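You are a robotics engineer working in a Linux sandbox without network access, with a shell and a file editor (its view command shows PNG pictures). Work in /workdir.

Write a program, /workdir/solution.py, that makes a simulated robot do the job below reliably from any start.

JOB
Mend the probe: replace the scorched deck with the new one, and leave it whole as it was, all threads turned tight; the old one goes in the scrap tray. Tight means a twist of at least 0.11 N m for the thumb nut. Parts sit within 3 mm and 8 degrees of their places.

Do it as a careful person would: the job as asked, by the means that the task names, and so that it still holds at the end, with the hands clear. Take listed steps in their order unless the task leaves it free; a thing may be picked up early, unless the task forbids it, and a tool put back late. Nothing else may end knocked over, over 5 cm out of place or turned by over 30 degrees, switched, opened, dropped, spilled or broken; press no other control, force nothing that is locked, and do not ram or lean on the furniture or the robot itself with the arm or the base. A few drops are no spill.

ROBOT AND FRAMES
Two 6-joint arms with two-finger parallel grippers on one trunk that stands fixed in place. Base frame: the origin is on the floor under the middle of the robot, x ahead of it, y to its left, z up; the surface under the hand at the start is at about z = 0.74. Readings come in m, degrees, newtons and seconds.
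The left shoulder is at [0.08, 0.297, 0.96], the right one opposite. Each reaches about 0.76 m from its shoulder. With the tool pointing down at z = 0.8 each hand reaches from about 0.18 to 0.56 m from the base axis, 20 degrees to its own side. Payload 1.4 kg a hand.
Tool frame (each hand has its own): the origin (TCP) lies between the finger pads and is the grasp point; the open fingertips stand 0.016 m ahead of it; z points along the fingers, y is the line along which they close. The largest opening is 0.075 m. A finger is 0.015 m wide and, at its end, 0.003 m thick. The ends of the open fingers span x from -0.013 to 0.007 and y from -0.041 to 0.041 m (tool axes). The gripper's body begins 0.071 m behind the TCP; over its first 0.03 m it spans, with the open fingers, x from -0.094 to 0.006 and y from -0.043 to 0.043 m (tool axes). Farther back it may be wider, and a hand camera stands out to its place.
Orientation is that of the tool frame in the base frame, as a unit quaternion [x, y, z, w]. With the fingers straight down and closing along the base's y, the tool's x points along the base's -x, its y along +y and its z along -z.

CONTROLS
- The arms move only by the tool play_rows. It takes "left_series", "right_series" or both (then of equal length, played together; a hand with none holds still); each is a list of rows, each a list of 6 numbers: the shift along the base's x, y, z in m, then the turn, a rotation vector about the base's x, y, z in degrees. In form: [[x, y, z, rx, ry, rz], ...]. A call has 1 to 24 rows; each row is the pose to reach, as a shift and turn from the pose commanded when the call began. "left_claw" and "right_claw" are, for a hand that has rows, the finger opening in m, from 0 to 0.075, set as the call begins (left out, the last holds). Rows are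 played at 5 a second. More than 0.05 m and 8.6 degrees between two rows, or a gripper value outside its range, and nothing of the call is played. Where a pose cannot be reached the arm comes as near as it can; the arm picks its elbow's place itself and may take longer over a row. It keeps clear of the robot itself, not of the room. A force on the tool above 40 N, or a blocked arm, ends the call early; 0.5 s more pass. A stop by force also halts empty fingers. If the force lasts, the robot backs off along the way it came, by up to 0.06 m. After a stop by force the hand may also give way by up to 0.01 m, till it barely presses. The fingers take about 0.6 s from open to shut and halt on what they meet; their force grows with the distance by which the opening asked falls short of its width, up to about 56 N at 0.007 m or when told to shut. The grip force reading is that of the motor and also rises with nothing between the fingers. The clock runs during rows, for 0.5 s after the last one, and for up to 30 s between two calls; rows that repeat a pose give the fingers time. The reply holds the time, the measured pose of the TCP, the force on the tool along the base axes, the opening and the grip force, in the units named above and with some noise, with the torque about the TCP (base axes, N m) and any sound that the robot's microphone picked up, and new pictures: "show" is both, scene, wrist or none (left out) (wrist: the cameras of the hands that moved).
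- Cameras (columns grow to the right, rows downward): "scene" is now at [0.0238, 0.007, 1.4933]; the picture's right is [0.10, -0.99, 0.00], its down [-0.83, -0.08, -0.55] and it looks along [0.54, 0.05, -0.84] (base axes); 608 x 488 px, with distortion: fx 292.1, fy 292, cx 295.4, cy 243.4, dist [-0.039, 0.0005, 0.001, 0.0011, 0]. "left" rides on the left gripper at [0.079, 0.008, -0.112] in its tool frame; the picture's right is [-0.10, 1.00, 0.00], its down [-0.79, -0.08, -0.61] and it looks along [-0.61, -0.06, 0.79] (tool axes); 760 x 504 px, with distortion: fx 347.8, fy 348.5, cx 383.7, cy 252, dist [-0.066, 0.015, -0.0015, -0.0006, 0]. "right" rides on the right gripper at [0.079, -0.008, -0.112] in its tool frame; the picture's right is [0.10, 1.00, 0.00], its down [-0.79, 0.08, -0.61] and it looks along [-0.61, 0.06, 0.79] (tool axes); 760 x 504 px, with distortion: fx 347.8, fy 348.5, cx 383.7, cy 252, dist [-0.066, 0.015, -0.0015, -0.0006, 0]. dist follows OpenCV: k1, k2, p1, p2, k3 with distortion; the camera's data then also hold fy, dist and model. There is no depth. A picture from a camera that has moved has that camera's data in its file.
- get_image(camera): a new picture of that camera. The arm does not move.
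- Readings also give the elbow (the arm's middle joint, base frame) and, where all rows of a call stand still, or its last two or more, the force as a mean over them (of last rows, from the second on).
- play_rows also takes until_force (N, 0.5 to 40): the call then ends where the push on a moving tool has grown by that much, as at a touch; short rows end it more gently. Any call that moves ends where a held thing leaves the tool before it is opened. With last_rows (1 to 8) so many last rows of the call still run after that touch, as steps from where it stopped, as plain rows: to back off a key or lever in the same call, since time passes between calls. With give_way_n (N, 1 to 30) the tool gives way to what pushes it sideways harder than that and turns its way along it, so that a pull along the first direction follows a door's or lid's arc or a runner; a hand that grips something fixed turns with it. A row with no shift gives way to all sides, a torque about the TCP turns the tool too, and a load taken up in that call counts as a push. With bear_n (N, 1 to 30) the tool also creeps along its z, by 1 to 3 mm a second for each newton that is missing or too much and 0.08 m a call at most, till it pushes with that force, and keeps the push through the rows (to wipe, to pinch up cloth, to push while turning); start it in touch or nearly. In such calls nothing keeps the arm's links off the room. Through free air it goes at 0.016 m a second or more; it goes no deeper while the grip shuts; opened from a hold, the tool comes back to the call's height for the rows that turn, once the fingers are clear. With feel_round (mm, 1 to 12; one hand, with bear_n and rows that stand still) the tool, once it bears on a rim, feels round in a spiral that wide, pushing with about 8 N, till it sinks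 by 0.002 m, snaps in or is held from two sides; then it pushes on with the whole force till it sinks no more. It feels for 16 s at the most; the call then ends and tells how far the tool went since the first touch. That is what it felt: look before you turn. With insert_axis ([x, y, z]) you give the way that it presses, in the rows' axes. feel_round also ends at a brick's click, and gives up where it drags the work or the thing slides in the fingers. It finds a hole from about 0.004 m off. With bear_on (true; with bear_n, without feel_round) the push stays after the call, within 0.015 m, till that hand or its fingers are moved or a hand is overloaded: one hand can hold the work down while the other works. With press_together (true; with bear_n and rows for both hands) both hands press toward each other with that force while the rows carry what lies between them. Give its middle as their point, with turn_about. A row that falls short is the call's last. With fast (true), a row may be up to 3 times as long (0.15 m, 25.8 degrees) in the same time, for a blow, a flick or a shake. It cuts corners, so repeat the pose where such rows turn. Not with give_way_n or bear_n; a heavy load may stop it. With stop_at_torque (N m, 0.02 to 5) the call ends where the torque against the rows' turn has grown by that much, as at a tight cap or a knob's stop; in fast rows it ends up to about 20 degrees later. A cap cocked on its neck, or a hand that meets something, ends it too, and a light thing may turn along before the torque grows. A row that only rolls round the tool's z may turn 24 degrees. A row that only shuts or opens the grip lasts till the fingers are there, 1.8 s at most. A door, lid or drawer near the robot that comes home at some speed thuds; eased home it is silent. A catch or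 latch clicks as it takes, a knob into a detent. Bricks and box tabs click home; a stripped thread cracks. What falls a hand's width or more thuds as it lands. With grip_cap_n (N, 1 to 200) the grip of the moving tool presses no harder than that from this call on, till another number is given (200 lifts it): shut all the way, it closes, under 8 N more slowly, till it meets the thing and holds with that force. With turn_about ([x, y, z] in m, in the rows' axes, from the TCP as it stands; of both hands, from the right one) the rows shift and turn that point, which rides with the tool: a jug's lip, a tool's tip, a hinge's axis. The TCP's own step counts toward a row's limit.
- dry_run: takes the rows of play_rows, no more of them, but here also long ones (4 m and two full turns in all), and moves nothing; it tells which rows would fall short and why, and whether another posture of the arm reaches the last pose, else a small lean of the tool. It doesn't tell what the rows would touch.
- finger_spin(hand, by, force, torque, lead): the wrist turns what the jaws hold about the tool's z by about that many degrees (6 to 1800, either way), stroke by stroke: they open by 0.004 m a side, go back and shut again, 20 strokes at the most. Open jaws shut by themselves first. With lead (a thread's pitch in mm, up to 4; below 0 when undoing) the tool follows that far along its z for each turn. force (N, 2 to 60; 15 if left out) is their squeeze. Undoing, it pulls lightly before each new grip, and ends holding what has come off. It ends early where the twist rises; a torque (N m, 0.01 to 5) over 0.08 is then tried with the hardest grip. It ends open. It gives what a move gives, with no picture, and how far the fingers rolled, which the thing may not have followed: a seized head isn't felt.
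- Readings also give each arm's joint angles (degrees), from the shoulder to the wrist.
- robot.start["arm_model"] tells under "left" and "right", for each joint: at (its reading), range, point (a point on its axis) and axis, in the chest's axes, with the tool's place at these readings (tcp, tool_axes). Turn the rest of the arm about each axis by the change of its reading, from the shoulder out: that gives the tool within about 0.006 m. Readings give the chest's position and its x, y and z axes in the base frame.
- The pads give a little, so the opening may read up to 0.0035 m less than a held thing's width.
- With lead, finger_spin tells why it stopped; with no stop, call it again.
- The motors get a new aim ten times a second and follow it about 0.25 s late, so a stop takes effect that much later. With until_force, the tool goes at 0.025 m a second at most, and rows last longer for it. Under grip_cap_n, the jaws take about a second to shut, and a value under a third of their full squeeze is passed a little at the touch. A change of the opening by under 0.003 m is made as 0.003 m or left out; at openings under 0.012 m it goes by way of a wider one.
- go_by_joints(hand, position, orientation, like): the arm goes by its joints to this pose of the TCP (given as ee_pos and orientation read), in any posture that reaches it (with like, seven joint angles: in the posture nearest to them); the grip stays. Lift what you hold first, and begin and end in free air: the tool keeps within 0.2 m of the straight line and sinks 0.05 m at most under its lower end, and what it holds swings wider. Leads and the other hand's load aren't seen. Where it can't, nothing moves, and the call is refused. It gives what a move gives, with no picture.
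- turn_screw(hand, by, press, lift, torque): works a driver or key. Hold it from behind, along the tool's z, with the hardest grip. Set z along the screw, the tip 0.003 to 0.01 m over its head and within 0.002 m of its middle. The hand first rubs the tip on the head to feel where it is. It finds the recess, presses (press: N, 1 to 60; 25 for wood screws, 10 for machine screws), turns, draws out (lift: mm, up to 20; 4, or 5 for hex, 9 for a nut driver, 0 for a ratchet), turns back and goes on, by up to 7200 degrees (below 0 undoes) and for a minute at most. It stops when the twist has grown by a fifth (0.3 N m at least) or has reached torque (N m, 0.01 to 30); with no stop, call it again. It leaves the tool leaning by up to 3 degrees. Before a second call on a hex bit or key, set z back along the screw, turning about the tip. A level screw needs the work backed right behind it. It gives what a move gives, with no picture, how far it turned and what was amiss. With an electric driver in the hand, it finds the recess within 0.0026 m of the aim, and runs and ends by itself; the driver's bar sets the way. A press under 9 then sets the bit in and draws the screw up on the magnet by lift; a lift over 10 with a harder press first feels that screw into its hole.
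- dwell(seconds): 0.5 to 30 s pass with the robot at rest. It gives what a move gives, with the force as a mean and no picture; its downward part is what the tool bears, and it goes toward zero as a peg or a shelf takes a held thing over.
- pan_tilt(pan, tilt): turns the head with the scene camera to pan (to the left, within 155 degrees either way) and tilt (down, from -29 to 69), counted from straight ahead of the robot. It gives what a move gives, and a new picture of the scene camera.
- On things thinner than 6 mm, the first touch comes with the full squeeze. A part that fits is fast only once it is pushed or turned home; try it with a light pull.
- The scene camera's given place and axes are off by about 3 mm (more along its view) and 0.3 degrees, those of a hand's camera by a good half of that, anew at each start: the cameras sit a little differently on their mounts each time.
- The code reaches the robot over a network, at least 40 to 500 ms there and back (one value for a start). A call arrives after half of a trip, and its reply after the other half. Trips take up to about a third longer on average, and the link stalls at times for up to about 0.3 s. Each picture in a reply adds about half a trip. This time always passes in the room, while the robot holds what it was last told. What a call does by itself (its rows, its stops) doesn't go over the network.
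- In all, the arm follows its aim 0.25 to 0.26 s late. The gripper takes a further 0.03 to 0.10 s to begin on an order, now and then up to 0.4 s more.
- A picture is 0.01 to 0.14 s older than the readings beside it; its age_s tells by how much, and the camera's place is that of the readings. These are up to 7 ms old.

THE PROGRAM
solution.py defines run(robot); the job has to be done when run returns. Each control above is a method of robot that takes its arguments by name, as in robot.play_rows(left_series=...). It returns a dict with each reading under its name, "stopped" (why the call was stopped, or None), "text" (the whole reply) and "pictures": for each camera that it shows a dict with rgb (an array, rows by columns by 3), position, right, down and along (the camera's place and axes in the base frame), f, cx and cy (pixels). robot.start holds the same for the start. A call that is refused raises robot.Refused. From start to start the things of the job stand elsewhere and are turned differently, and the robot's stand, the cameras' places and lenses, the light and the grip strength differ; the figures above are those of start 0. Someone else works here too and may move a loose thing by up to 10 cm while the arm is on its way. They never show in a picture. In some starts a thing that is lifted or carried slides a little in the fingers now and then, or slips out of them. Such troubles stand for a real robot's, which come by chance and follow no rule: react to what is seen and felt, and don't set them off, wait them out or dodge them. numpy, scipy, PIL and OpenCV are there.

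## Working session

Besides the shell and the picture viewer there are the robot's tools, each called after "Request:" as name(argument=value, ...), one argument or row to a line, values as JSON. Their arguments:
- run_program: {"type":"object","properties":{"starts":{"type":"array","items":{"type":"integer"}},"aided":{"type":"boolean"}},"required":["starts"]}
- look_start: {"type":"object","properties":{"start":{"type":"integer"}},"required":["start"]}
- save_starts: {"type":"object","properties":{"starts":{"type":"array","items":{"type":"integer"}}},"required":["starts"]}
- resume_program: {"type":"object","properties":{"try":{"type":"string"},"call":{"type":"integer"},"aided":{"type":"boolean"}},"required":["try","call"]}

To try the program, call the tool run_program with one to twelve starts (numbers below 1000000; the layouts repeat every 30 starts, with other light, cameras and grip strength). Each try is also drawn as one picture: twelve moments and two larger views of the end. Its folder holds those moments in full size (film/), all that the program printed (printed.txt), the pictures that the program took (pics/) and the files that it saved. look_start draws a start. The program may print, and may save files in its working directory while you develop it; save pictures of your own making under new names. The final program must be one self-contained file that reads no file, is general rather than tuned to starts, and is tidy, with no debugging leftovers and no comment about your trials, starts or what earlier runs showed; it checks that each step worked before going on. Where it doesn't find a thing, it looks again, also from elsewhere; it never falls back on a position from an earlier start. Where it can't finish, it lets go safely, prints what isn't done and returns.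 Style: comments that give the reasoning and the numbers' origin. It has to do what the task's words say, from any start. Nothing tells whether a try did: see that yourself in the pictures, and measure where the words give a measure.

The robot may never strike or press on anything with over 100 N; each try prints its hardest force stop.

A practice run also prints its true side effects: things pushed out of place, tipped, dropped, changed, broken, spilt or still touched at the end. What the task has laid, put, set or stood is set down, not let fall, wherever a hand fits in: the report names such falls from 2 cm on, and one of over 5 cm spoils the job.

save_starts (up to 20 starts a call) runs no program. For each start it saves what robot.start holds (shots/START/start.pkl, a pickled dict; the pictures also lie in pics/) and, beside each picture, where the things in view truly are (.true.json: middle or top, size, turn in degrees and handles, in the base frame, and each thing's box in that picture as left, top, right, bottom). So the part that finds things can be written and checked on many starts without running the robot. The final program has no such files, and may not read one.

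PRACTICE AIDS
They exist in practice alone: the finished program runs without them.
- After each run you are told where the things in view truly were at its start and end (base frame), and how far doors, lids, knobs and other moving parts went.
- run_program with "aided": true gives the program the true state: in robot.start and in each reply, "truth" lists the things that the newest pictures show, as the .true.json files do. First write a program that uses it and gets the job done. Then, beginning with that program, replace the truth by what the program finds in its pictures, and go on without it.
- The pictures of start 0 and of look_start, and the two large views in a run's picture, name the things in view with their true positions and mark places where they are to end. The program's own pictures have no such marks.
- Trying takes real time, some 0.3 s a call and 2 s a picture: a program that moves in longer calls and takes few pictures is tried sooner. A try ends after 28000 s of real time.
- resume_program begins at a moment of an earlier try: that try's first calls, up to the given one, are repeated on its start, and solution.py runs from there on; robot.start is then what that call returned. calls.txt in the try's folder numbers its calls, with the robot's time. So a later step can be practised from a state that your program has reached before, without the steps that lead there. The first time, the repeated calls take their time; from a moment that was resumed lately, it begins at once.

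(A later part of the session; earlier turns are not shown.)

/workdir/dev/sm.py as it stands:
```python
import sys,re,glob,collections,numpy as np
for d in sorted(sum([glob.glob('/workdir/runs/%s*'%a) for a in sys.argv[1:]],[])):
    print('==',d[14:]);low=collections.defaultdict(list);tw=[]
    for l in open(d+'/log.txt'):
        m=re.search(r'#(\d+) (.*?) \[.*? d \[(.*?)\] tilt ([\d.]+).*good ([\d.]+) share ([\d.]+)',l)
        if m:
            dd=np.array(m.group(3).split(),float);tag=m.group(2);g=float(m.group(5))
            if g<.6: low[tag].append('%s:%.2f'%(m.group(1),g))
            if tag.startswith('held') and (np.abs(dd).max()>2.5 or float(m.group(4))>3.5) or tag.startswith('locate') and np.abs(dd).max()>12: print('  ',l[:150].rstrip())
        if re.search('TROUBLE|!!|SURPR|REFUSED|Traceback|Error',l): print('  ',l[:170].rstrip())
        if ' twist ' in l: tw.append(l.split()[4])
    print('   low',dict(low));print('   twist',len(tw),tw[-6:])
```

Request:
run_program(
  starts=[0,16,19,3],
  aided=true,
)

```text
start 0: the program ran to its end; ended at 850 s after 471 calls; force stops 0; side effects: none; picture: runs/026_start0/film.png
truly, at the start (base frame, m): probe base middle [0.528, 0.15, 0.802], turned -118.0 degrees; new deck middle [0.526, -0.16, 0.749], turned 144.0 degrees; camera deck middle [0.528, 0.15, 0.797], turned -118.0 degrees; compass deck middle [0.528, 0.15, 0.815], turned -118.0 degrees; radio deck middle [0.528, 0.15, 0.833], turned -118.0 degrees; probe shell middle [0.528, 0.15, 0.806], turned -118.0 degrees; probe lid middle [0.528, 0.15, 0.847], turned -118.0 degrees; thumb nut middle [0.528, 0.15, 0.859], turned -118.0 degrees; scorched deck middle [0.528, 0.15, 0.779], turned -118.0 degrees; scrap tray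 top [0.446, 0.022, 0.744], turned 11.0 degrees; scrap tray middle [0.446, 0.022, 0.752], turned 11.0 degrees; main spar middle [0.64, 0.397, 0.759], turned 0.0 degrees; rear spar middle [0.64, 0.433, 0.758], turned 0.0 degrees; servo rib middle [0.568, 0.494, 0.761], turned -90.0 degrees; spar rest middle [0.64, 0.415, 0.747], turned 0.0 degrees
truly, at the end (base frame, m): probe base middle [0.507, 0.157, 0.802], turned -116.0 degrees; new deck middle [0.507, 0.157, 0.779], turned -118.0 degrees; camera deck middle [0.507, 0.157, 0.797], turned -117.0 degrees; compass deck middle [0.507, 0.157, 0.815], turned -117.0 degrees; radio deck middle [0.507, 0.157, 0.833], turned -117.0 degrees; probe shell middle [0.507, 0.157, 0.806], turned -117.0 degrees; probe lid middle [0.507, 0.157, 0.847], turned -117.0 degrees; thumb nut middle [0.507, 0.157, 0.859], turned -171.0 degrees; scorched deck middle [0.44, 0.035, 0.753], turned -175.0 degrees; scrap tray top [0.443, 0.021, 0.744], turned 11.0 degrees; servo rib middle [0.568, 0.494, 0.761], turned -90.0 degrees; wing rib middle [0.567, 0.547, 0.76], turned -90.0 degrees; wing rib middle [0.572, 0.584, 0.762], turned -90.0 degrees; wing rib middle [0.564, 0.621, 0.759], turned -90.0 degrees; rib holder middle [0.572, 0.555, 0.748], turned -90.0 degrees; rear spar middle [0.64, 0.433, 0.758], turned 0.0 degrees
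Trouble: the new deck is not where it was
Trouble: the scrap tray is out of reach
Trouble: the new deck does not take the key rod
Done t 843.5 wall 1258

start 16: the program ran to its end; ended at 1105 s after 583 calls; force stops 0; side effects: none; picture: runs/026_start16/film.png
truly, at the start (base frame, m): probe base middle [0.46, -0.071, 0.802], turned -155.0 degrees; new deck middle [0.28, -0.263, 0.749], turned -89.0 degrees; camera deck middle [0.46, -0.071, 0.797], turned -155.0 degrees; compass deck middle [0.46, -0.071, 0.815], turned -156.0 degrees; radio deck middle [0.46, -0.071, 0.833], turned -155.0 degrees; probe shell middle [0.46, -0.071, 0.806], turned -155.0 degrees; probe lid middle [0.46, -0.071, 0.847], turned -155.0 degrees; thumb nut middle [0.46, -0.071, 0.859], turned -155.0 degrees; scorched deck middle [0.46, -0.071, 0.779], turned -155.0 degrees; scrap tray top [0.457, -0.293, 0.744], turned -134.0 degrees; scrap tray middle [0.457, -0.293, 0.752], turned -134.0 degrees; leaflet middle [0.662, -0.433, 0.873], turned -138.0 degrees
truly, at the end (base frame, m): probe base middle [0.292, -0.176, 0.802], turned 174.0 degrees; new deck middle [0.292, -0.175, 0.779], turned 173.0 degrees; camera deck middle [0.292, -0.175, 0.797], turned 173.0 degrees; compass deck middle [0.292, -0.176, 0.815], turned 173.0 degrees; radio deck middle [0.292, -0.175, 0.833], turned 174.0 degrees; probe shell middle [0.292, -0.176, 0.806], turned 168.0 degrees; probe lid middle [0.292, -0.177, 0.847], turned 174.0 degrees; thumb nut middle [0.292, -0.176, 0.859], turned 14.0 degrees; scorched deck middle [0.446, -0.285, 0.753], turned 125.0 degrees; scrap tray top [0.456, -0.293, 0.744], turned -133.0 degrees; scrap tray middle [0.456, -0.293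, 0.752], turned -133.0 degrees; leaflet middle [0.662, -0.433, 0.873], turned -138.0 degrees
Trouble: the fingers missed the scorched deck
Trouble: the right arm was stopped: stopped in row 6 (right hand): the held thing left the tool; the commanded pose is now the measured one
Trouble: the right arm was stopped: stopped in row 4 (right hand): the held thing left the tool; the commanded pose is now the measured one
Trouble: the other hand does not get to the base
Trouble: the other hand does not get to the base
Trouble: the other hand does not get to the base
Trouble: the other hand does not get to the base
Trouble: the other hand does not get to the base
Not done 22 tighten the nut the other hand does not get to the base

start 19: the program ran to its end; ended at 775 s after 426 calls; force stops 0; side effects: none; picture: runs/026_start19/film.png
truly, at the start (base frame, m): probe base middle [0.35, 0.154, 0.802], turned -58.0 degrees; new deck middle [0.463, 0.188, 0.749], turned -26.0 degrees; camera deck middle [0.35, 0.154, 0.797], turned -58.0 degrees; compass deck middle [0.35, 0.154, 0.815], turned -58.0 degrees; radio deck middle [0.35, 0.154, 0.833], turned -58.0 degrees; probe shell middle [0.35, 0.154, 0.806], turned -58.0 degrees; probe lid middle [0.35, 0.154, 0.847], turned -58.0 degrees; thumb nut middle [0.35, 0.154, 0.859], turned -58.0 degrees; scorched deck middle [0.35, 0.154, 0.779], turned -58.0 degrees; scrap tray top [0.621, 0.044, 0.744], turned 146.0 degrees; main spar middle [0.64, 0.497, 0.759], turned 0.0 degrees; rear spar middle [0.64, 0.533, 0.758], turned 0.0 degrees; scrap tray middle [0.621, 0.044, 0.752], turned 146.0 degrees; servo rib middle [0.568, 0.594, 0.761], turned -90.0 degrees; spar rest middle [0.64, 0.515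, 0.747], turned 0.0 degrees
truly, at the end (base frame, m): probe base middle [0.343, 0.153, 0.802], turned -54.0 degrees; new deck middle [0.342, 0.153, 0.779], turned -55.0 degrees; camera deck middle [0.342, 0.153, 0.797], turned -55.0 degrees; compass deck middle [0.342, 0.153, 0.815], turned -55.0 degrees; radio deck middle [0.342, 0.153, 0.833], turned -55.0 degrees; probe shell middle [0.342, 0.153, 0.806], turned -56.0 degrees; probe lid middle [0.343, 0.153, 0.847], turned -55.0 degrees; thumb nut middle [0.343, 0.153, 0.859], turned -47.0 degrees; scorched deck middle [0.599, 0.059, 0.753], turned -32.0 degrees; scrap tray top [0.621, 0.044, 0.744], turned 146.0 degrees; servo rib middle [0.568, 0.594, 0.761], turned -90.0 degrees; wing rib middle [0.567, 0.647, 0.76], turned -90.0 degrees; rear spar middle [0.64, 0.533, 0.758], turned 0.0 degrees; main spar middle [0.64, 0.497, 0.759], turned 0.0 degrees; wing rib middle [0.572, 0.684, 0.762], turned -90.0 degrees; rib holder middle [0.572, 0.655, 0.748], turned -90.0 degrees
Trouble: the fingers missed the scorched deck
Done t 767.6 wall 1209

start 3: the program ran to its end; ended at 893 s after 474 calls; force stops 0; side effects: none; picture: runs/026_start3/film.png
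truly, at the start (base frame, m): probe base middle [0.484, 0.186, 0.802], turned -134.0 degrees; new deck middle [0.36, -0.079, 0.749], turned 55.0 degrees; camera deck middle [0.484, 0.186, 0.797], turned -134.0 degrees; compass deck middle [0.484, 0.186, 0.815], turned -134.0 degrees; radio deck middle [0.484, 0.186, 0.833], turned -134.0 degrees; probe shell middle [0.484, 0.186, 0.806], turned -134.0 degrees; probe lid middle [0.484, 0.186, 0.847], turned -134.0 degrees; thumb nut middle [0.484, 0.186, 0.859], turned -134.0 degrees; scorched deck middle [0.484, 0.186, 0.779], turned -134.0 degrees; scrap tray top [0.55, -0.09, 0.744], turned -90.0 degrees; main spar middle [0.54, 0.397, 0.759], turned 0.0 degrees; scrap tray middle [0.55, -0.09, 0.752], turned -90.0 degrees; rear spar middle [0.54, 0.433, 0.758], turned 0.0 degrees; servo rib middle [0.468, 0.494, 0.761], turned -90.0 degrees; spar rest middle [0.54, 0.415, 0.747], turned 0.0 degrees; wing rib middle [0.467, 0.547, 0.76], turned -90.0 degrees
truly, at the end (base frame, m): probe base middle [0.482, 0.193, 0.802], turned -132.0 degrees; new deck middle [0.482, 0.193, 0.779], turned -130.0 degrees; camera deck middle [0.482, 0.193, 0.797], turned -132.0 degrees; compass deck middle [0.482, 0.193, 0.815], turned -132.0 degrees; radio deck middle [0.482, 0.193, 0.833], turned -133.0 degrees; probe shell middle [0.482, 0.194, 0.806], turned -130.0 degrees; probe lid middle [0.482, 0.193, 0.847], turned -131.0 degrees; thumb nut middle [0.482, 0.193, 0.859], turned -162.0 degrees; scorched deck middle [0.548, -0.09, 0.753], turned 137.0 degrees; scrap tray top [0.55, -0.09, 0.744], turned -90.0 degrees; servo rib middle [0.468, 0.494, 0.761], turned -90.0 degrees; wing rib middle [0.467, 0.547, 0.76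], turned -90.0 degrees; wing rib middle [0.472, 0.584, 0.762], turned -90.0 degrees; rib holder middle [0.472, 0.555, 0.748], turned -90.0 degrees; wing rib middle [0.464, 0.621, 0.759], turned -90.0 degrees; rear spar middle [0.54, 0.433, 0.758], turned 0.0 degrees
Trouble: the camera deck is not where it was
Trouble: the nut is not where it was
Trouble: the nut is not where it was
Trouble: the nut is not where it was
Trouble: the nut is not where it was
Trouble: the nut is not where it was
Done t 887.2 wall 1248
```

```bash
cd /workdir && python3 dev/sm.py 026 | cut -c1-220
```

```text
== 026_start0
   [18 32]     #7 held probe [328.2 202.6 747.8] d [ 4.1 -1.7  0.2] tilt 0.2 yaw 0 good 0.89 share 0.91 | true err [ 5. -2. -0.] yaw 118 tilt 0
   [30 62]     #13 locate new deck [ 567.  -185.1  746.1] d [ 49.9 -25.    6.1] tilt 4.9 yaw -0 good 0.54 share 0.77 | true err [-13.  -0.   6.] yaw -137
   [30 62] TROUBLE the new deck is not where it was
   [33 69]     #14 locate new deck [ 576.3 -180.2  729.5] d [ 59.2 -20.1 -10.5] tilt 2.2 yaw 0 good 0.97 share 1.00 | true err [ -4.   5. -11.] yaw -137
   [170 354] TROUBLE the scrap tray is out of reach
   [219 432] TROUBLE the new deck does not take the key rod
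   [452 820]     #302 held probe [318.8 203.7 744.9] d [-4.3 -0.4 -0.5] tilt 0.6 yaw 2 good 0.87 share 0.90 | true err [ 5. -4. -0.] yaw 116 tilt 0
   low {'locate new deck': ['13:0.54'], 'held shell': ['78:0.58']}
   twist 26 ['0.130', '0.165', '0.175', '0.120', '0.200', '0.240']
== 026_start16
   [140 303] TROUBLE the fingers missed the scorched deck
   [189 394]    !! ['heard: thud', 'stopped in row 6 (right hand): the held thing left the tool; the commanded pose is now the measured one'] stopped in row 6 (right hand):
   [189 394] TROUBLE the right arm was stopped: stopped in row 6 (right hand): the held thing left the tool; the commanded pose is now the measured one
   [457 864]    !! ['stopped in row 4 (right hand): the held thing left the tool; the commanded pose is now the measured one'] stopped in row 4 (right hand): the held thing
   [460 869] TROUBLE the right arm was stopped: stopped in row 4 (right hand): the held thing left the tool; the commanded pose is now the measured one
   [467 882]     #290 locate probe [ 338.8 -175.2  738.9] d [-3.1 28.4 -1.1] tilt 0.0 yaw -0 good 0.92 share 1.00 | true err [ 5. -7. -1.] yaw -178 tilt
   [481 912] TROUBLE the other hand does not get to the base
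   [503 953] TROUBLE the other hand does not get to the base
   [525 995] TROUBLE the other hand does not get to the base
   [547 1036] TROUBLE the other hand does not get to the base
   [570 1080] TROUBLE the other hand does not get to the base
   low {'held shell': ['64:0.57', '221:0.58', '228:0.59'], 'lid': ['288:0.25', '289:0.06']}
   twist 45 ['0.020', '0.050', '0.050', '0.005', '0.025', '0.015']
== 026_start19
   [144 293] TROUBLE the fingers missed the scorched deck
   low {}
   twist 31 ['0.030', '0.050', '0.055', '0.185', '0.150', '0.250']
== 026_start3
   [14 25]     #6 held probe [346.9 215.6 748.3] d [14.4 -2.5  0.7] tilt 6.1 yaw -0 good 0.78 share 0.88 | true err [16. -5.  3.] yaw 133 tilt 6
   [25 55]     #12 locate new deck [371.2 -87.3 742.7] d [ 10.7 -13.6   2.7] tilt 0.7 yaw 0 good 0.96 share 1.00 | true err [11. -8.  3.] yaw -55 tilt 0
   [172 357]     #149 locate scorched deck [337.8  34.4 742.6] d [-10.2  16.4   1. ] tilt 2.2 yaw 0 good 0.93 share 0.91 | true err [-1.  9.  3.] yaw 176
   [232 459] TROUBLE the camera deck is not where it was
   [235 463]     #192 locate camera deck [242.6 121.5 741. ] d [-17.2  70.6   0.5] tilt 0.3 yaw 0 good 0.96 share 1.00 | true err [ 9. -7.  1.] yaw 164 t
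   [238 476]     #194 locate camera deck [221.9 128.4 742.6] d [-20.7   7.    1.5] tilt 0.7 yaw 0 good 0.91 share 1.00 | true err [-12.   0.   3.] yaw 16
   [257 517]     #206 locate camera deck [276.4  53.4 740.6] d [ 17.1 -11.9   0.4] tilt 0.6 yaw 0 good 0.97 share 0.98 | true err [ 9. -8.  1.] yaw -139
   [257 517]    SURPRISE 4006 [-33.63  68.03  -0.61  12.06   2.18]
   [355 663] TROUBLE the nut is not where it was
   [359 671] TROUBLE the nut is not where it was
   [363 678] TROUBLE the nut is not where it was
   [367 686] TROUBLE the nut is not where it was
   [371 694] TROUBLE the nut is not where it was
   [458 868]     #323 held probe [335.2 217.  746.6] d [-3.7 -0.5 -0.2] tilt 0.3 yaw 1 good 0.86 share 0.89 | true err [10. -4.  1.] yaw 131 tilt 1
   low {'held shell': ['74:0.58', '76:0.59', '78:0.58', '251:0.59', '253:0.57'], 'locate camera deck': ['191:0.01'], 'locate nut': ['269:0.51', '271:0.53', '273:0.53', '275:0.53', '277:0.54']}
   twist 24 ['0.110', '0.110', '0.160', '0.130', '0.175', '0.215']
```

```bash
cd /workdir && grep -n -B14 -A6 "TROUBLE" runs/026_start0/log.txt | sed -n 22,80p | cut -c1-210
```

```text
--
227-[165 343]     #141 probe [324.5 202.3 739.3] d [-0.1 -0.  -0.1] tilt 0.3 yaw -0 good 0.85 share 0.53 | true err [ 5. -3. -1.] yaw 115 tilt 0
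228-[166 344]    slide 69 [-0.68 -0.03 -2.23] [-0.3 -0.6 -1.3]
229-[166 344]     #142 held scorched deck [323.8 202.2 807. ] d [ 0.  -0.  -0.1] tilt 0.3 yaw -39 good 0.65 share 0.86 | true err [ 4. -3.  1.] yaw 76 tilt 1
230-[166 344]     #143 probe [323.8 202.  739.8] d [-0.7 -0.2 -0.2] tilt 0.1 yaw 0 good 0.87 share 0.49 | true err [ 4. -3. -0.] yaw 115 tilt 0
231-[167 346]    slide 101 [-0.27  0.2  -1.69] [ 0.4  0.3 -1.5]
232-[167 346]     #144 held scorched deck [323.6 202.2 838.7] d [ 0.1 -0.1 -0.3] tilt 0.0 yaw -40 good 0.72 share 0.86 | true err [ 5. -3.  1.] yaw 75 tilt 0
233-[167 346]     #145 probe [323.6 202.  739.8] d [-0.3 -0.1 -0.2] tilt 0.0 yaw -0 good 0.82 share 0.51 | true err [ 4. -3. -0.] yaw 115 tilt 0
234-[168 348]    slide 132 [-0.57  0.92 -1.7 ] [ 0.2  0.3 -1.3]
235-[168 348]     #146 held scorched deck [323.  202.9 870.2] d [ 0.  -0.  -0.1] tilt 0.1 yaw -39 good 0.74 share 0.86 | true err [ 4. -2.  1.] yaw 76 tilt 0
236-[168 348]     #147 probe [323.2 202.5 740.1] d [-0.4  0.5  0.1] tilt 0.0 yaw 0 good 0.81 share 0.54 | true err [ 3. -3.  0.] yaw 115 tilt 0
237-[168 348] STEP 13 put the scorched deck in the tray wall 458
238-[168 348] SCRAP left [array([-0.01,  0.01,  0.  ]), -45] [425.31  29.42 744.  ]
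239-[170 354]     #148 held scorched deck [418.8  28.8 806.1] d [-0.1 -0.2 -0. ] tilt 1.2 yaw -100 good 0.75 share 0.86 | true err [ 3. -2.  2.] yaw 76 tilt 0
240-[170 354]     #149 locate scrap tray [448.9  21.3 746.4] d [8.8 0.3 6.4] tilt 0.5 yaw 11 good 0.81 share 0.78 | true err [ 3. -1.  6.] yaw -0 tilt 0
241:[170 354] TROUBLE the scrap tray is out of reach
242-[172 358] PARK scorched deck left 0 [290. -10. 740.] cost 1.4
243-[173 362]     #150 held scorched deck [291.2 -10.3 760.6] d [ 0.1  0.  -0.2] tilt 0.5 yaw -73 good 0.81 share 0.87 | true err [ 1. -4.  3.] yaw 75 tilt 2
244-[174 364]    down [ 1.08 -0.53  2.14] [ 1.3 -2.2  5. ]
245-[176 366]     #151 locate scorched deck [290.9 -10.6 742.9] d [-0.3 -0.   0.8] tilt 0.5 yaw -0 good 0.96 share 1.00 | true err [ 2. -5.  3.] yaw 148 tilt 0
246-[176 366]     #152 keyed scorched deck [290.9 -10.5 743. ] d [-0.3  0.   0.9] tilt 0.7 yaw -58 good 0.95 share 1.00 | true err [ 2. -5.  3.] yaw 90 tilt 0
247-[176 366] PICK scorched deck left 0 0 [291.08 -10.76 742.77] cost 1.2
--
290-[208 417]    slide 97 [ 0.26 -0.17  0.41] [ 3.1 -1.   1.4]
291-[209 418]    slide 87 [ 0.9  -0.5   9.25] [ 2.4 -0.3  8.3]
292-[210 419]    slide 97 [0.08 0.21 0.51] [ 2.5 -1.3  0.4]
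293-[211 420]    slide 87 [0.51 0.15 9.28] [ 1.3 -0.6  8. ]
294-[212 422]    slide 97 [ 0.03 -0.72  0.45] [-0.8  0.1 -0.3]
295-[213 423]    slide 87 [ 0.54 -1.09  9.27] [ 1.2 -0.5  8. ]
296-[214 425]    slide 134 [-0.02 -0.6  -0.23] [-0.1 -1.5 -0.9]
297-[214 425]     #177 held new deck [324.6 202.1 873.9] d [ 0.1 -0.   0.1] tilt 1.2 yaw -39 good 0.87 share 0.86 | true err [ 6. -2.  1.] yaw 91 tilt 2
298-[214 425]     #178 probe [323.9 203.1 739.8] d [-0.6  0.4 -0.2] tilt 0.1 yaw 0 good 0.84 share 0.57 | true err [ 5. -3. -0.] yaw 113 tilt 0
299-[214 425] PARK new deck left 0 [305.  95. 740.] cost 0.7
300-[216 429]     #179 held new deck [303.6  96.  758.2] d [ 0.1 -0.  -0.1] tilt 0.2 yaw -57 good 0.82 share 0.86 | true err [ 5. -4.  0.] yaw 91 tilt 0
301-[217 430]    down [-0.73 -0.36 -0.1 ] [-1.2  0.4  4.1]
302-[219 432]     #180 locate new deck [303.7  95.2 740.4] d [-0.6  0.5  0.5] tilt 0.2 yaw -0 good 0.97 share 1.00 | true err [ 4. -5.  0.] yaw 148 tilt 0
303-[219 432]     #181 keyed new deck [303.7  95.2 740.5] d [-0.6  0.5  0.6] tilt 0.4 yaw -58 good 0.94 share 1.00 | true err [ 4. -5.  0.] yaw 90 tilt 0
304:[219 432] TROUBLE the new deck does not take the key rod
305-[221 436] PICK new deck left 0 -12 [303.7   95.16 740.46] cost 0.6
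306-[222 438]     #182 locate new deck [303.4  95.4 739.8] d [-0.3  0.2 -0.6] tilt 0.3 yaw -58 good 0.94 share 1.00 | true err [ 3. -5. -0.] yaw 90 tilt 0
307-[222 438]     #183 keyed new deck [303.4  95.4 739.9] d [-0.3  0.2 -0.5] tilt 0.5 yaw -58 good 0.95 share 1.00 | true err [ 3. -5. -0.] yaw 90 tilt 0
308-[223 439]     #184 locate new deck [302.9  94.5 740.1] d [-0.5 -0.9  0.2] tilt 0.1 yaw -0 good 0.96 share 1.00 | true err [ 3. -5.  0.] yaw 148 tilt 0
309-[223 439]     #185 keyed new deck [302.9  94.5 740.1] d [-0.5 -0.9  0.2] tilt 0.2 yaw -58 good 0.93 share 1.00 | true err [ 3. -5.  0.] yaw 90 tilt 0
310-[226 443]     #186 locate new deck [302.9  94.3 740.1] d [-0.  -0.2 -0. ] tilt 0.4 yaw -0 good 0.95 share 1.00 | true err [ 3. -6.  0.] yaw 148 tilt 0
```

```bash
cd /workdir && grep -n -B12 -A14 "missed the scorched" runs/026_start16/log.txt | cut -c1-200; grep -n -B8 -A12 "missed the scorched" runs/026_start19/log.txt | cut -c1-200
```

```text
190-[126 279] PARK camera deck right 0 [ 365. -205.  740.] cost 1.1
191-[128 283]     #117 held camera deck [ 366.1 -205.3  762. ] d [-0.  0.  0.] tilt 0.4 yaw -86 good 0.87 share 0.80 | true err [ 5. -4. -1.] yaw 88 tilt 0
192-[129 285]    down [ 0.48  0.52 -1.76] [-0.4 -0.2  4.7]
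193-[130 286]    down [ 0.59  0.31 -2.19] [0.6 1.4 9.1]
194-[132 289]     #118 locate camera deck [ 364.6 -203.8  738.6] d [-1.   0.9  0.8] tilt 0.3 yaw -85 good 0.96 share 1.00 | true err [ 4. -4. -1.] yaw 89 tilt 0
195-[132 289]     #119 keyed camera deck [ 364.6 -203.8  738.7] d [-1.   0.9  0.9] tilt 0.4 yaw -85 good 0.90 share 1.00 | true err [ 4. -4. -1.] yaw 89 tilt 0
196-[132 289] STEP 12 take off the scorched deck wall 389
197-[132 289] OFF scorched deck
198-[134 293]     #120 locate probe [ 289.5 -118.6  739.5] d [-1.3 -1.9 -0.5] tilt 0.5 yaw -0 good 0.80 share 1.00 | true err [ 2. -4. -0.] yaw 154 tilt 0
199-[135 295]     #121 locate probe [ 289.7 -117.5  739.1] d [ 0.2  1.1 -0.5] tilt 0.5 yaw 0 good 0.80 share 1.00 | true err [ 3. -3. -1.] yaw 154 tilt 0
200-[138 300]     #122 locate probe [ 290.  -117.7  739.3] d [ 0.4 -0.   0.2] tilt 0.3 yaw 0 good 0.77 share 0.99 | true err [ 3. -3. -1.] yaw 154 tilt 0
201-[139 302]    shut scorched deck [1.57 0.11 0.23] 0.0563
202:[140 303] TROUBLE the fingers missed the scorched deck
203-[142 307] OFF scorched deck
204-[143 308]     #123 locate probe [ 289.6 -118.5  739.3] d [-0.4 -0.8  0. ] tilt 0.3 yaw 0 good 0.84 share 1.00 | true err [ 4. -5. -1.] yaw 153 tilt 0
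205-[144 310]     #124 locate probe [ 289.2 -117.3  739.5] d [-0.4  1.2  0.2] tilt 0.5 yaw 0 good 0.80 share 1.00 | true err [ 3. -3. -0.] yaw 153 tilt 0
206-[149 318]     #125 locate probe [ 289.  -116.5  739.4] d [-0.1  0.8 -0.1] tilt 0.3 yaw 0 good 0.78 share 0.99 | true err [ 3. -3. -1.] yaw 153 tilt 0
207-[150 320]    shut scorched deck [-0.04 -0.49 -1.3 ] 0.049
208-[150 320]     #126 held scorched deck [ 288.9 -116.2  769.8] d [ 0.3 -0.  -0.4] tilt 0.2 yaw -65 good 0.72 share 0.86 | true err [ 3. -1. -0.] yaw 88 tilt 0
209-[151 322]    slide 38 [ 0.05  0.18 -2.33] [-0.2 -0.1 -2.2]
210-[151 322]     #127 held scorched deck [ 289.  -116.4  775.6] d [-0.  0. -0.] tilt 0.1 yaw -65 good 0.72 share 0.86 | true err [ 3. -1.  1.] yaw 88 tilt 0
211-[151 322]     #128 probe [ 289.  -116.4  739.7] d [-0.   0.2  0.3] tilt 0.2 yaw -0 good 0.78 share 0.53 | true err [ 3. -2. -0.] yaw 153 tilt 0
212-[152 324]    slide 69 [ 0.31 -0.04 -1.88] [ 0.3 -0.2 -0.4]
213-[152 324]     #129 held scorched deck [ 289.  -116.5  808.1] d [-0.4 -0.2  0.7] tilt 0.6 yaw -65 good 0.70 share 0.86 | true err [ 3. -3.  1.] yaw 88 tilt 0
214-[152 324]     #130 probe [ 289.1 -117.   740. ] d [ 0.1 -0.7  0. ] tilt 0.1 yaw -0 good 0.79 share 0.49 | true err [ 3. -3.  0.] yaw 153 tilt 0
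215-[153 326]    slide 101 [ 1.27  0.34 -0.58] [ 0.5  0.4 -1.4]
216-[153 326]     #131 held scorched deck [ 290.1 -116.8  840.3] d [-0.1 -0.1  0.2] tilt 0.6 yaw -65 good 0.82 share 0.86 | true err [ 4. -3.  1.] yaw 88 tilt 0
197-[137 281]     #120 locate camera deck [455.6  78.4 739.8] d [ 0.2 -0.1  1.9] tilt 0.2 yaw -0 good 0.98 share 1.00 | true err [ 5.  1. -0.] yaw 38 tilt 0
198-[137 281]     #121 keyed camera deck [455.6  78.4 739.8] d [ 0.2 -0.1  1.9] tilt 0.1 yaw 52 good 0.98 share 1.00 | true err [ 5.  1. -0.] yaw 90 tilt 0
199-[137 281] STEP 12 take off the scorched deck wall 382
200-[137 281] OFF scorched deck
201-[139 285]     #122 locate probe [273.9  98.1 738.3] d [-0.8 -0.2 -1.7] tilt 0.0 yaw -0 good 0.80 share 1.00 | true err [ 3.  0. -2.] yaw 54 tilt 0
202-[140 287]     #123 locate probe [273.9  97.  740. ] d [ 0.  -1.2  1.7] tilt 0.5 yaw -0 good 0.83 share 1.00 | true err [ 3. -1.  0.] yaw 54 tilt 0
203-[142 290]     #124 locate probe [273.3  96.3 740. ] d [-0.4 -0.8 -0. ] tilt 0.6 yaw 0 good 0.75 share 0.99 | true err [ 2. -2.  0.] yaw 54 tilt 0
204-[143 292]    shut scorched deck [ 1.   -2.11  0.62] 0.0564
205:[144 293] TROUBLE the fingers missed the scorched deck
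206-[146 296] OFF scorched deck
207-[147 298]     #125 locate probe [274.   98.6 738.7] d [ 0.8  2.1 -1.3] tilt 0.1 yaw -0 good 0.79 share 1.00 | true err [ 3.  1. -1.] yaw 54 tilt 0
208-[148 300]     #126 locate probe [274.5  98.3 740. ] d [ 0.6 -0.3  1.2] tilt 0.3 yaw -0 good 0.85 share 1.00 | true err [ 3.  0. -0.] yaw 54 tilt 0
209-[150 302]     #127 locate probe [274.6  98.  740.2] d [ 0.2 -0.4  0.2] tilt 0.4 yaw -0 good 0.81 share 0.99 | true err [ 4. -0.  0.] yaw 54 tilt 0
210-[151 304]    shut scorched deck [ 1.74 -0.18 -0.56] 0.0492
211-[151 304]     #128 held scorched deck [273.9  97.1 771. ] d [-0.2 -0.7  0.7] tilt 0.2 yaw 38 good 0.81 share 0.84 | true err [4. 0. 1.] yaw 90 tilt 0
212-[152 305]    slide 38 [-0.52 -1.39 -0.62] [-0.8  1.9  0.1]
213-[152 305]     #129 held scorched deck [273.9  96.6 777.4] d [-0.  0.  0.] tilt 0.2 yaw 38 good 0.81 share 0.84 | true err [ 3. -0.  1.] yaw 90 tilt 0
214-[152 305]     #130 probe [273.6  97.1 739.9] d [-0.8 -1.  -0.3] tilt 0.2 yaw 0 good 0.86 share 0.52 | true err [ 3.  0. -0.] yaw 53 tilt 0
215-[153 307]    slide 69 [ 0.02  0.21 -2.29] [ 0.6  0.1 -1.6]
216-[153 307]     #131 held scorched deck [273.6  97.3 807.1] d [-0.   0.   0.1] tilt 0.1 yaw 38 good 0.86 share 0.84 | true err [ 4. -1.  1.] yaw 90 tilt 0
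217-[153 307]     #132 probe [274.1  97.4 740.1] d [0.5 0.3 0.1] tilt 0.1 yaw 0 good 0.88 share 0.49 | true err [ 3. -1.  0.] yaw 53 tilt 0
```

```bash
cd /workdir && grep -n -E "STEP|keyed|shut|held (radio|compass|camera)" runs/026_start0/log.txt | sed -n 20,90p | cut -c1-190
```

```text
143:[114 258] STEP 9 take off the radio deck wall 349
146:[116 261]     #87 keyed radio deck [325.8 203.  823.4] d [ 1.7  0.1 -0.6] tilt 0.5 yaw -27 good 0.89 share 1.00 | true err [ 6. -2. -1.] yaw 88 tilt 0
148:[117 263]     #89 keyed radio deck [326.  202.3 823.2] d [ 0.2 -0.7 -0.2] tilt 0.4 yaw -37 good 0.79 share 1.00 | true err [ 6. -3. -1.] yaw 78 tilt 0
150:[119 265]     #91 keyed radio deck [326.2 202.8 823.4] d [0.3 0.4 0.1] tilt 0.4 yaw -39 good 0.81 share 1.00 | true err [ 6. -2. -1.] yaw 76 tilt 0
151:[120 267]    shut radio deck [1.94 0.63 0.68] 0.0489
152:[120 267]     #92 held radio deck [325.4 201.7 824.3] d [-0.4 -1.3  1. ] tilt 0.5 yaw -40 good 0.80 share 0.81 | true err [ 5. -3.  0.] yaw 75 tilt 0
154:[121 268]     #93 held radio deck [325.8 202.4 830.2] d [-0.1  0.   0.1] tilt 0.2 yaw -40 good 0.77 share 0.80 | true err [ 6. -3.  0.] yaw 75 tilt 1
157:[122 270]     #95 held radio deck [325.8 202.2 850.9] d [ 0.1 -0.  -0.1] tilt 0.2 yaw -40 good 0.80 share 0.80 | true err [ 6. -3.  1.] yaw 75 tilt 0
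160:[123 271]     #97 held radio deck [325.2 202.2 871.3] d [ 0.1 -0.  -0.1] tilt 0.1 yaw -41 good 0.77 share 0.80 | true err [ 5. -3.  0.] yaw 74 tilt 1
163:[125 276]     #99 held radio deck [455.4 274.3 761.1] d [-0. -0. -0.] tilt 0.1 yaw -24 good 0.81 share 0.80 | true err [ 6. -2. -1.] yaw 75 tilt 0
166:[128 280]     #101 keyed radio deck [454.2 272.7 739.9] d [-1.  -1.7 -0.4] tilt 0.2 yaw -9 good 0.91 share 1.00 | true err [ 6. -3. -0.] yaw 90 tilt 0
167:[128 280] STEP 10 take off the compass deck wall 376
170:[130 284]     #103 keyed compass deck [325.3 201.3 805. ] d [ 0.6 -0.7 -1. ] tilt 0.2 yaw -28 good 0.82 share 1.00 | true err [ 5. -4. -1.] yaw 87 tilt 0
172:[131 285]     #105 keyed compass deck [325.5 201.5 805.1] d [0.3 0.2 0.1] tilt 0.3 yaw -39 good 0.81 share 1.00 | true err [ 6. -4. -1.] yaw 76 tilt 0
174:[133 288]     #107 keyed compass deck [326.1 202.2 805.4] d [0.6 0.7 0.2] tilt 0.4 yaw -37 good 0.82 share 1.00 | true err [ 6. -3. -1.] yaw 78 tilt 0
175:[134 290]    shut compass deck [1.02 0.69 1.31] 0.0489
176:[134 290]     #108 held compass deck [325.6 201.3 805.9] d [-0.8 -1.4  0.4] tilt 0.3 yaw -37 good 0.79 share 0.81 | true err [ 6. -4. -0.] yaw 78 tilt 1
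178:[135 291]     #109 held compass deck [325.2 202.4 811.9] d [-0. -0.  0.] tilt 0.1 yaw -37 good 0.78 share 0.81 | true err [ 5. -3.  1.] yaw 78 tilt 0
181:[136 293]     #111 held compass deck [325.2 202.6 840.8] d [ 0.1 -0.  -0.1] tilt 0.1 yaw -32 good 0.82 share 0.81 | true err [ 5. -2.  1.] yaw 83 tilt 0
184:[137 295]     #113 held compass deck [324.9 202.5 870.5] d [-0. -0.  0.] tilt 0.2 yaw -28 good 0.88 share 0.80 | true err [ 5. -2.  0.] yaw 87 tilt 1
187:[139 299]     #115 held compass deck [392.8 350.3 759. ] d [-0.   0.1  0. ] tilt 0.5 yaw 1 good 0.88 share 0.81 | true err [ 7. -2. -1.] yaw 87 tilt 1
190:[142 303]     #117 keyed compass deck [393.1 350.7 739.6] d [-0.5  0.4 -1.2] tilt 0.3 yaw 4 good 0.95 share 1.00 | true err [ 7. -2. -0.] yaw 90 tilt 0
191:[142 303] STEP 11 take off the camera deck wall 406
194:[144 307]     #119 keyed camera deck [325.3 201.4 787.2] d [ 0.7 -0.9 -0.8] tilt 0.3 yaw -25 good 0.85 share 1.00 | true err [ 6. -4. -1.] yaw 90 tilt 0
196:[145 308]     #121 keyed camera deck [325.  201.2 787.2] d [-0.2 -0.2  0. ] tilt 0.5 yaw -39 good 0.80 share 1.00 | true err [ 6. -4. -1.] yaw 76 tilt 0
198:[147 311]     #123 keyed camera deck [325.3 201.6 787.4] d [0.3 0.4 0.1] tilt 0.5 yaw -39 good 0.81 share 1.00 | true err [ 6. -3. -1.] yaw 76 tilt 0
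199:[148 313]    shut camera deck [ 1.67 -0.7   0.6 ] 0.0489
200:[148 313]     #124 held camera deck [325.1 201.6 787.7] d [-0.  -0.4  0.1] tilt 0.4 yaw -38 good 0.75 share 0.80 | true err [ 5. -3. -0.] yaw 77 tilt 0
202:[149 314]     #125 held camera deck [325.7 202.1 795.6] d [-0.1  0.   0.1] tilt 0.3 yaw -38 good 0.78 share 0.80 | true err [ 6. -3.  1.] yaw 77 tilt 1
205:[150 316]     #127 held camera deck [325.  201.9 820. ] d [ 0.1 -0.  -0.1] tilt 0.3 yaw -38 good 0.76 share 0.81 | true err [ 5. -3.  1.] yaw 77 tilt 1
208:[151 318]     #129 held camera deck [325.2 201.9 845.6] d [ 0. -0. -0.] tilt 0.4 yaw -39 good 0.79 share 0.81 | true err [ 5. -3.  1.] yaw 76 tilt 1
211:[152 320]     #131 held camera deck [324.4 202.  869.5] d [ 0.1 -0.1 -0.2] tilt 0.2 yaw -39 good 0.78 share 0.80 | true err [ 5. -3.  1.] yaw 76 tilt 0
214:[154 325]     #133 held camera deck [499.  198.3 760.7] d [-0.  0.  0.] tilt 0.2 yaw -31 good 0.80 share 0.81 | true err [ 6. -3. -0.] yaw 77 tilt 0
217:[157 329]     #135 keyed camera deck [496.2 197.6 740.5] d [-1.5 -2.1  0.3] tilt 0.3 yaw -17 good 0.92 share 1.00 | true err [ 4. -4.  1.] yaw 91 tilt 0
218:[157 329] STEP 12 take off the scorched deck wall 438
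223:[164 342]    shut scorched deck [-0.1   0.24 -0.9 ] 0.0489
237:[168 348] STEP 13 put the scorched deck in the tray wall 458
246:[176 366]     #152 keyed scorched deck [290.9 -10.5 743. ] d [-0.3  0.   0.9] tilt 0.7 yaw -58 good 0.95 share 1.00 | true err [ 2. -5.  3.] yaw 90 tilt 0
249:[178 370]     #154 keyed scorched deck [292.4 -11.3 741.5] d [ 1.3 -0.6 -1.2] tilt 1.3 yaw -60 good 0.93 share 1.00 | true err [ 3. -5.  2.] yaw 88 tilt 0
251:[179 371]     #156 keyed scorched deck [292.6 -11.  741.4] d [ 0.2  0.3 -0.1] tilt 1.1 yaw -61 good 0.90 share 1.00 | true err [ 4. -5.  1.] yaw 87 tilt 0
253:[181 374]     #158 keyed scorched deck [292.5 -11.2 741.6] d [-0.1 -0.1  0.4] tilt 0.9 yaw -61 good 0.91 share 1.00 | true err [ 4. -5.  2.] yaw 87 tilt 0
254:[182 376]    shut scorched deck [-0.4  -0.51 -0.43] 0.0489
264:[188 387]     #165 keyed scorched deck [442.5  29.7 745.8] d [-3.5  0.3  1.5] tilt 0.7 yaw -85 good 0.92 share 1.00 | true err [ 2. -5.  2.] yaw 90 tilt 0
265:[188 387] STEP 14 put on the new deck wall 500
268:[190 392]     #167 keyed new deck [261.5  87.5 740.4] d [ 0.1 -7.4 -1.9] tilt 0.5 yaw -83 good 0.88 share 1.00 | true err [ 4. -5.  0.] yaw 90 tilt 0
270:[191 393]     #169 keyed new deck [261.2  86.9 740.3] d [-0.3 -0.6 -0. ] tilt 0.3 yaw -84 good 0.92 share 1.00 | true err [ 3. -5.  0.] yaw 89 tilt 0
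272:[193 396]     #171 keyed new deck [261.9  87.6 740.3] d [ 0.6  0.7 -0. ] tilt 0.3 yaw -83 good 0.92 share 1.00 | true err [ 4. -4.  0.] yaw 90 tilt 0
273:[194 398]    shut new deck [ 1.05  0.62 -0.67] 0.0489
303:[219 432]     #181 keyed new deck [303.7  95.2 740.5] d [-0.6  0.5  0.6] tilt 0.4 yaw -58 good 0.94 share 1.00 | true err [ 4. -5.  0.] yaw 90 tilt 0
307:[222 438]     #183 keyed new deck [303.4  95.4 739.9] d [-0.3  0.2 -0.5] tilt 0.5 yaw -58 good 0.95 share 1.00 | true err [ 3. -5. -0.] yaw 90 tilt 0
309:[223 439]     #185 keyed new deck [302.9  94.5 740.1] d [-0.5 -0.9  0.2] tilt 0.2 yaw -58 good 0.93 share 1.00 | true err [ 3. -5.  0.] yaw 90 tilt 0
311:[226 443]     #187 keyed new deck [302.9  94.3 740.1] d [-0.  -0.2 -0. ] tilt 0.5 yaw -58 good 0.91 share 1.00 | true err [ 3. -6.  0.] yaw 90 tilt 0
312:[227 445]    shut new deck [-0.75 -0.26 -0.79] 0.0489
338:[250 474]     #194 keyed new deck [323.2 203.2 770.2] d [-1.6 -0.3  0.3] tilt 0.4 yaw -29 good 0.78 share 1.00 | true err [ 5. -3.  0.] yaw 88 tilt 0
339:[250 474] STEP 15 put on the camera deck wall 589
342:[252 478]     #196 keyed camera deck [497.2 198.7 738.7] d [ 1.   1.  -1.8] tilt 0.3 yaw -17 good 0.94 share 1.00 | true err [ 5. -3. -1.] yaw 91 tilt 0
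344:[253 480]     #198 keyed camera deck [497.8 199.7 739. ] d [0.6 1.1 0.2] tilt 0.3 yaw -17 good 0.91 share 1.00 | true err [ 6. -2. -1.] yaw 91 tilt 0
346:[256 484]     #200 keyed camera deck [497.5 199.6 739.3] d [-0.3 -0.1  0.3] tilt 0.1 yaw -17 good 0.92 share 1.00 | true err [ 5. -2. -1.] yaw 91 tilt 0
347:[257 486]    shut camera deck [-1.01  1.63  0.18] 0.0489
348:[257 486]     #201 held camera deck [497.  198.2 739.4] d [-0.1 -1.  -0.2] tilt 0.0 yaw -17 good 0.89 share 0.85 | true err [ 6. -4. -1.] yaw 91 tilt 0
350:[259 491]     #202 held camera deck [325.2 203.3 883.4] d [ 0.  -0.1 -0.1] tilt 0.2 yaw -29 good 0.87 share 0.85 | true err [ 6. -4. -1.] yaw 91 tilt 0
352:[263 496]     #204 held camera deck [324.1 202.3 866. ] d [-0.  0.  0.] tilt 0.4 yaw -29 good 0.86 share 0.85 | true err [ 6. -4. -0.] yaw 91 tilt 0
364:[273 508]     #207 keyed camera deck [323.7 202.  787.7] d [-1.3 -0.2  0.6] tilt 0.2 yaw -28 good 0.86 share 1.00 | true err [ 5. -3. -0.] yaw 89 tilt 0
365:[273 508] STEP 16 put on the compass deck wall 627
368:[275 512]     #209 keyed compass deck [393.3 350.3 738.4] d [ 0.2 -0.4 -1.2] tilt 0.2 yaw 2 good 0.95 share 1.00 | true err [ 7. -3. -2.] yaw 88 tilt 0
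370:[276 514]     #211 keyed compass deck [393.4 350.1 738.6] d [ 0.2 -0.2  0.2] tilt 0.2 yaw 5 good 0.95 share 1.00 | true err [ 7. -3. -1.] yaw 91 tilt 0
372:[278 516]     #213 keyed compass deck [393.3 350.3 738.9] d [-0.1  0.2  0.3] tilt 0.0 yaw 3 good 0.92 share 1.00 | true err [ 7. -3. -1.] yaw 89 tilt 0
373:[279 518]    shut compass deck [ 0.94 -0.49 -0.04] 0.0489
374:[279 518]     #214 held compass deck [393.1 350.8 739.1] d [ 0.   0.3 -0.1] tilt 0.1 yaw 3 good 0.91 share 0.82 | true err [ 7. -2. -1.] yaw 89 tilt 0
376:[281 522]     #215 held compass deck [321.4 200.3 881.3] d [-0.   0.   0.1] tilt 0.5 yaw -29 good 0.90 share 0.82 | true err [ 5. -4. -1.] yaw 88 tilt 0
378:[285 527]     #217 held compass deck [324.4 202.6 867. ] d [-0.  0.  0.] tilt 0.1 yaw -29 good 0.92 share 0.83 | true err [ 6. -2.  0.] yaw 88 tilt 0
```

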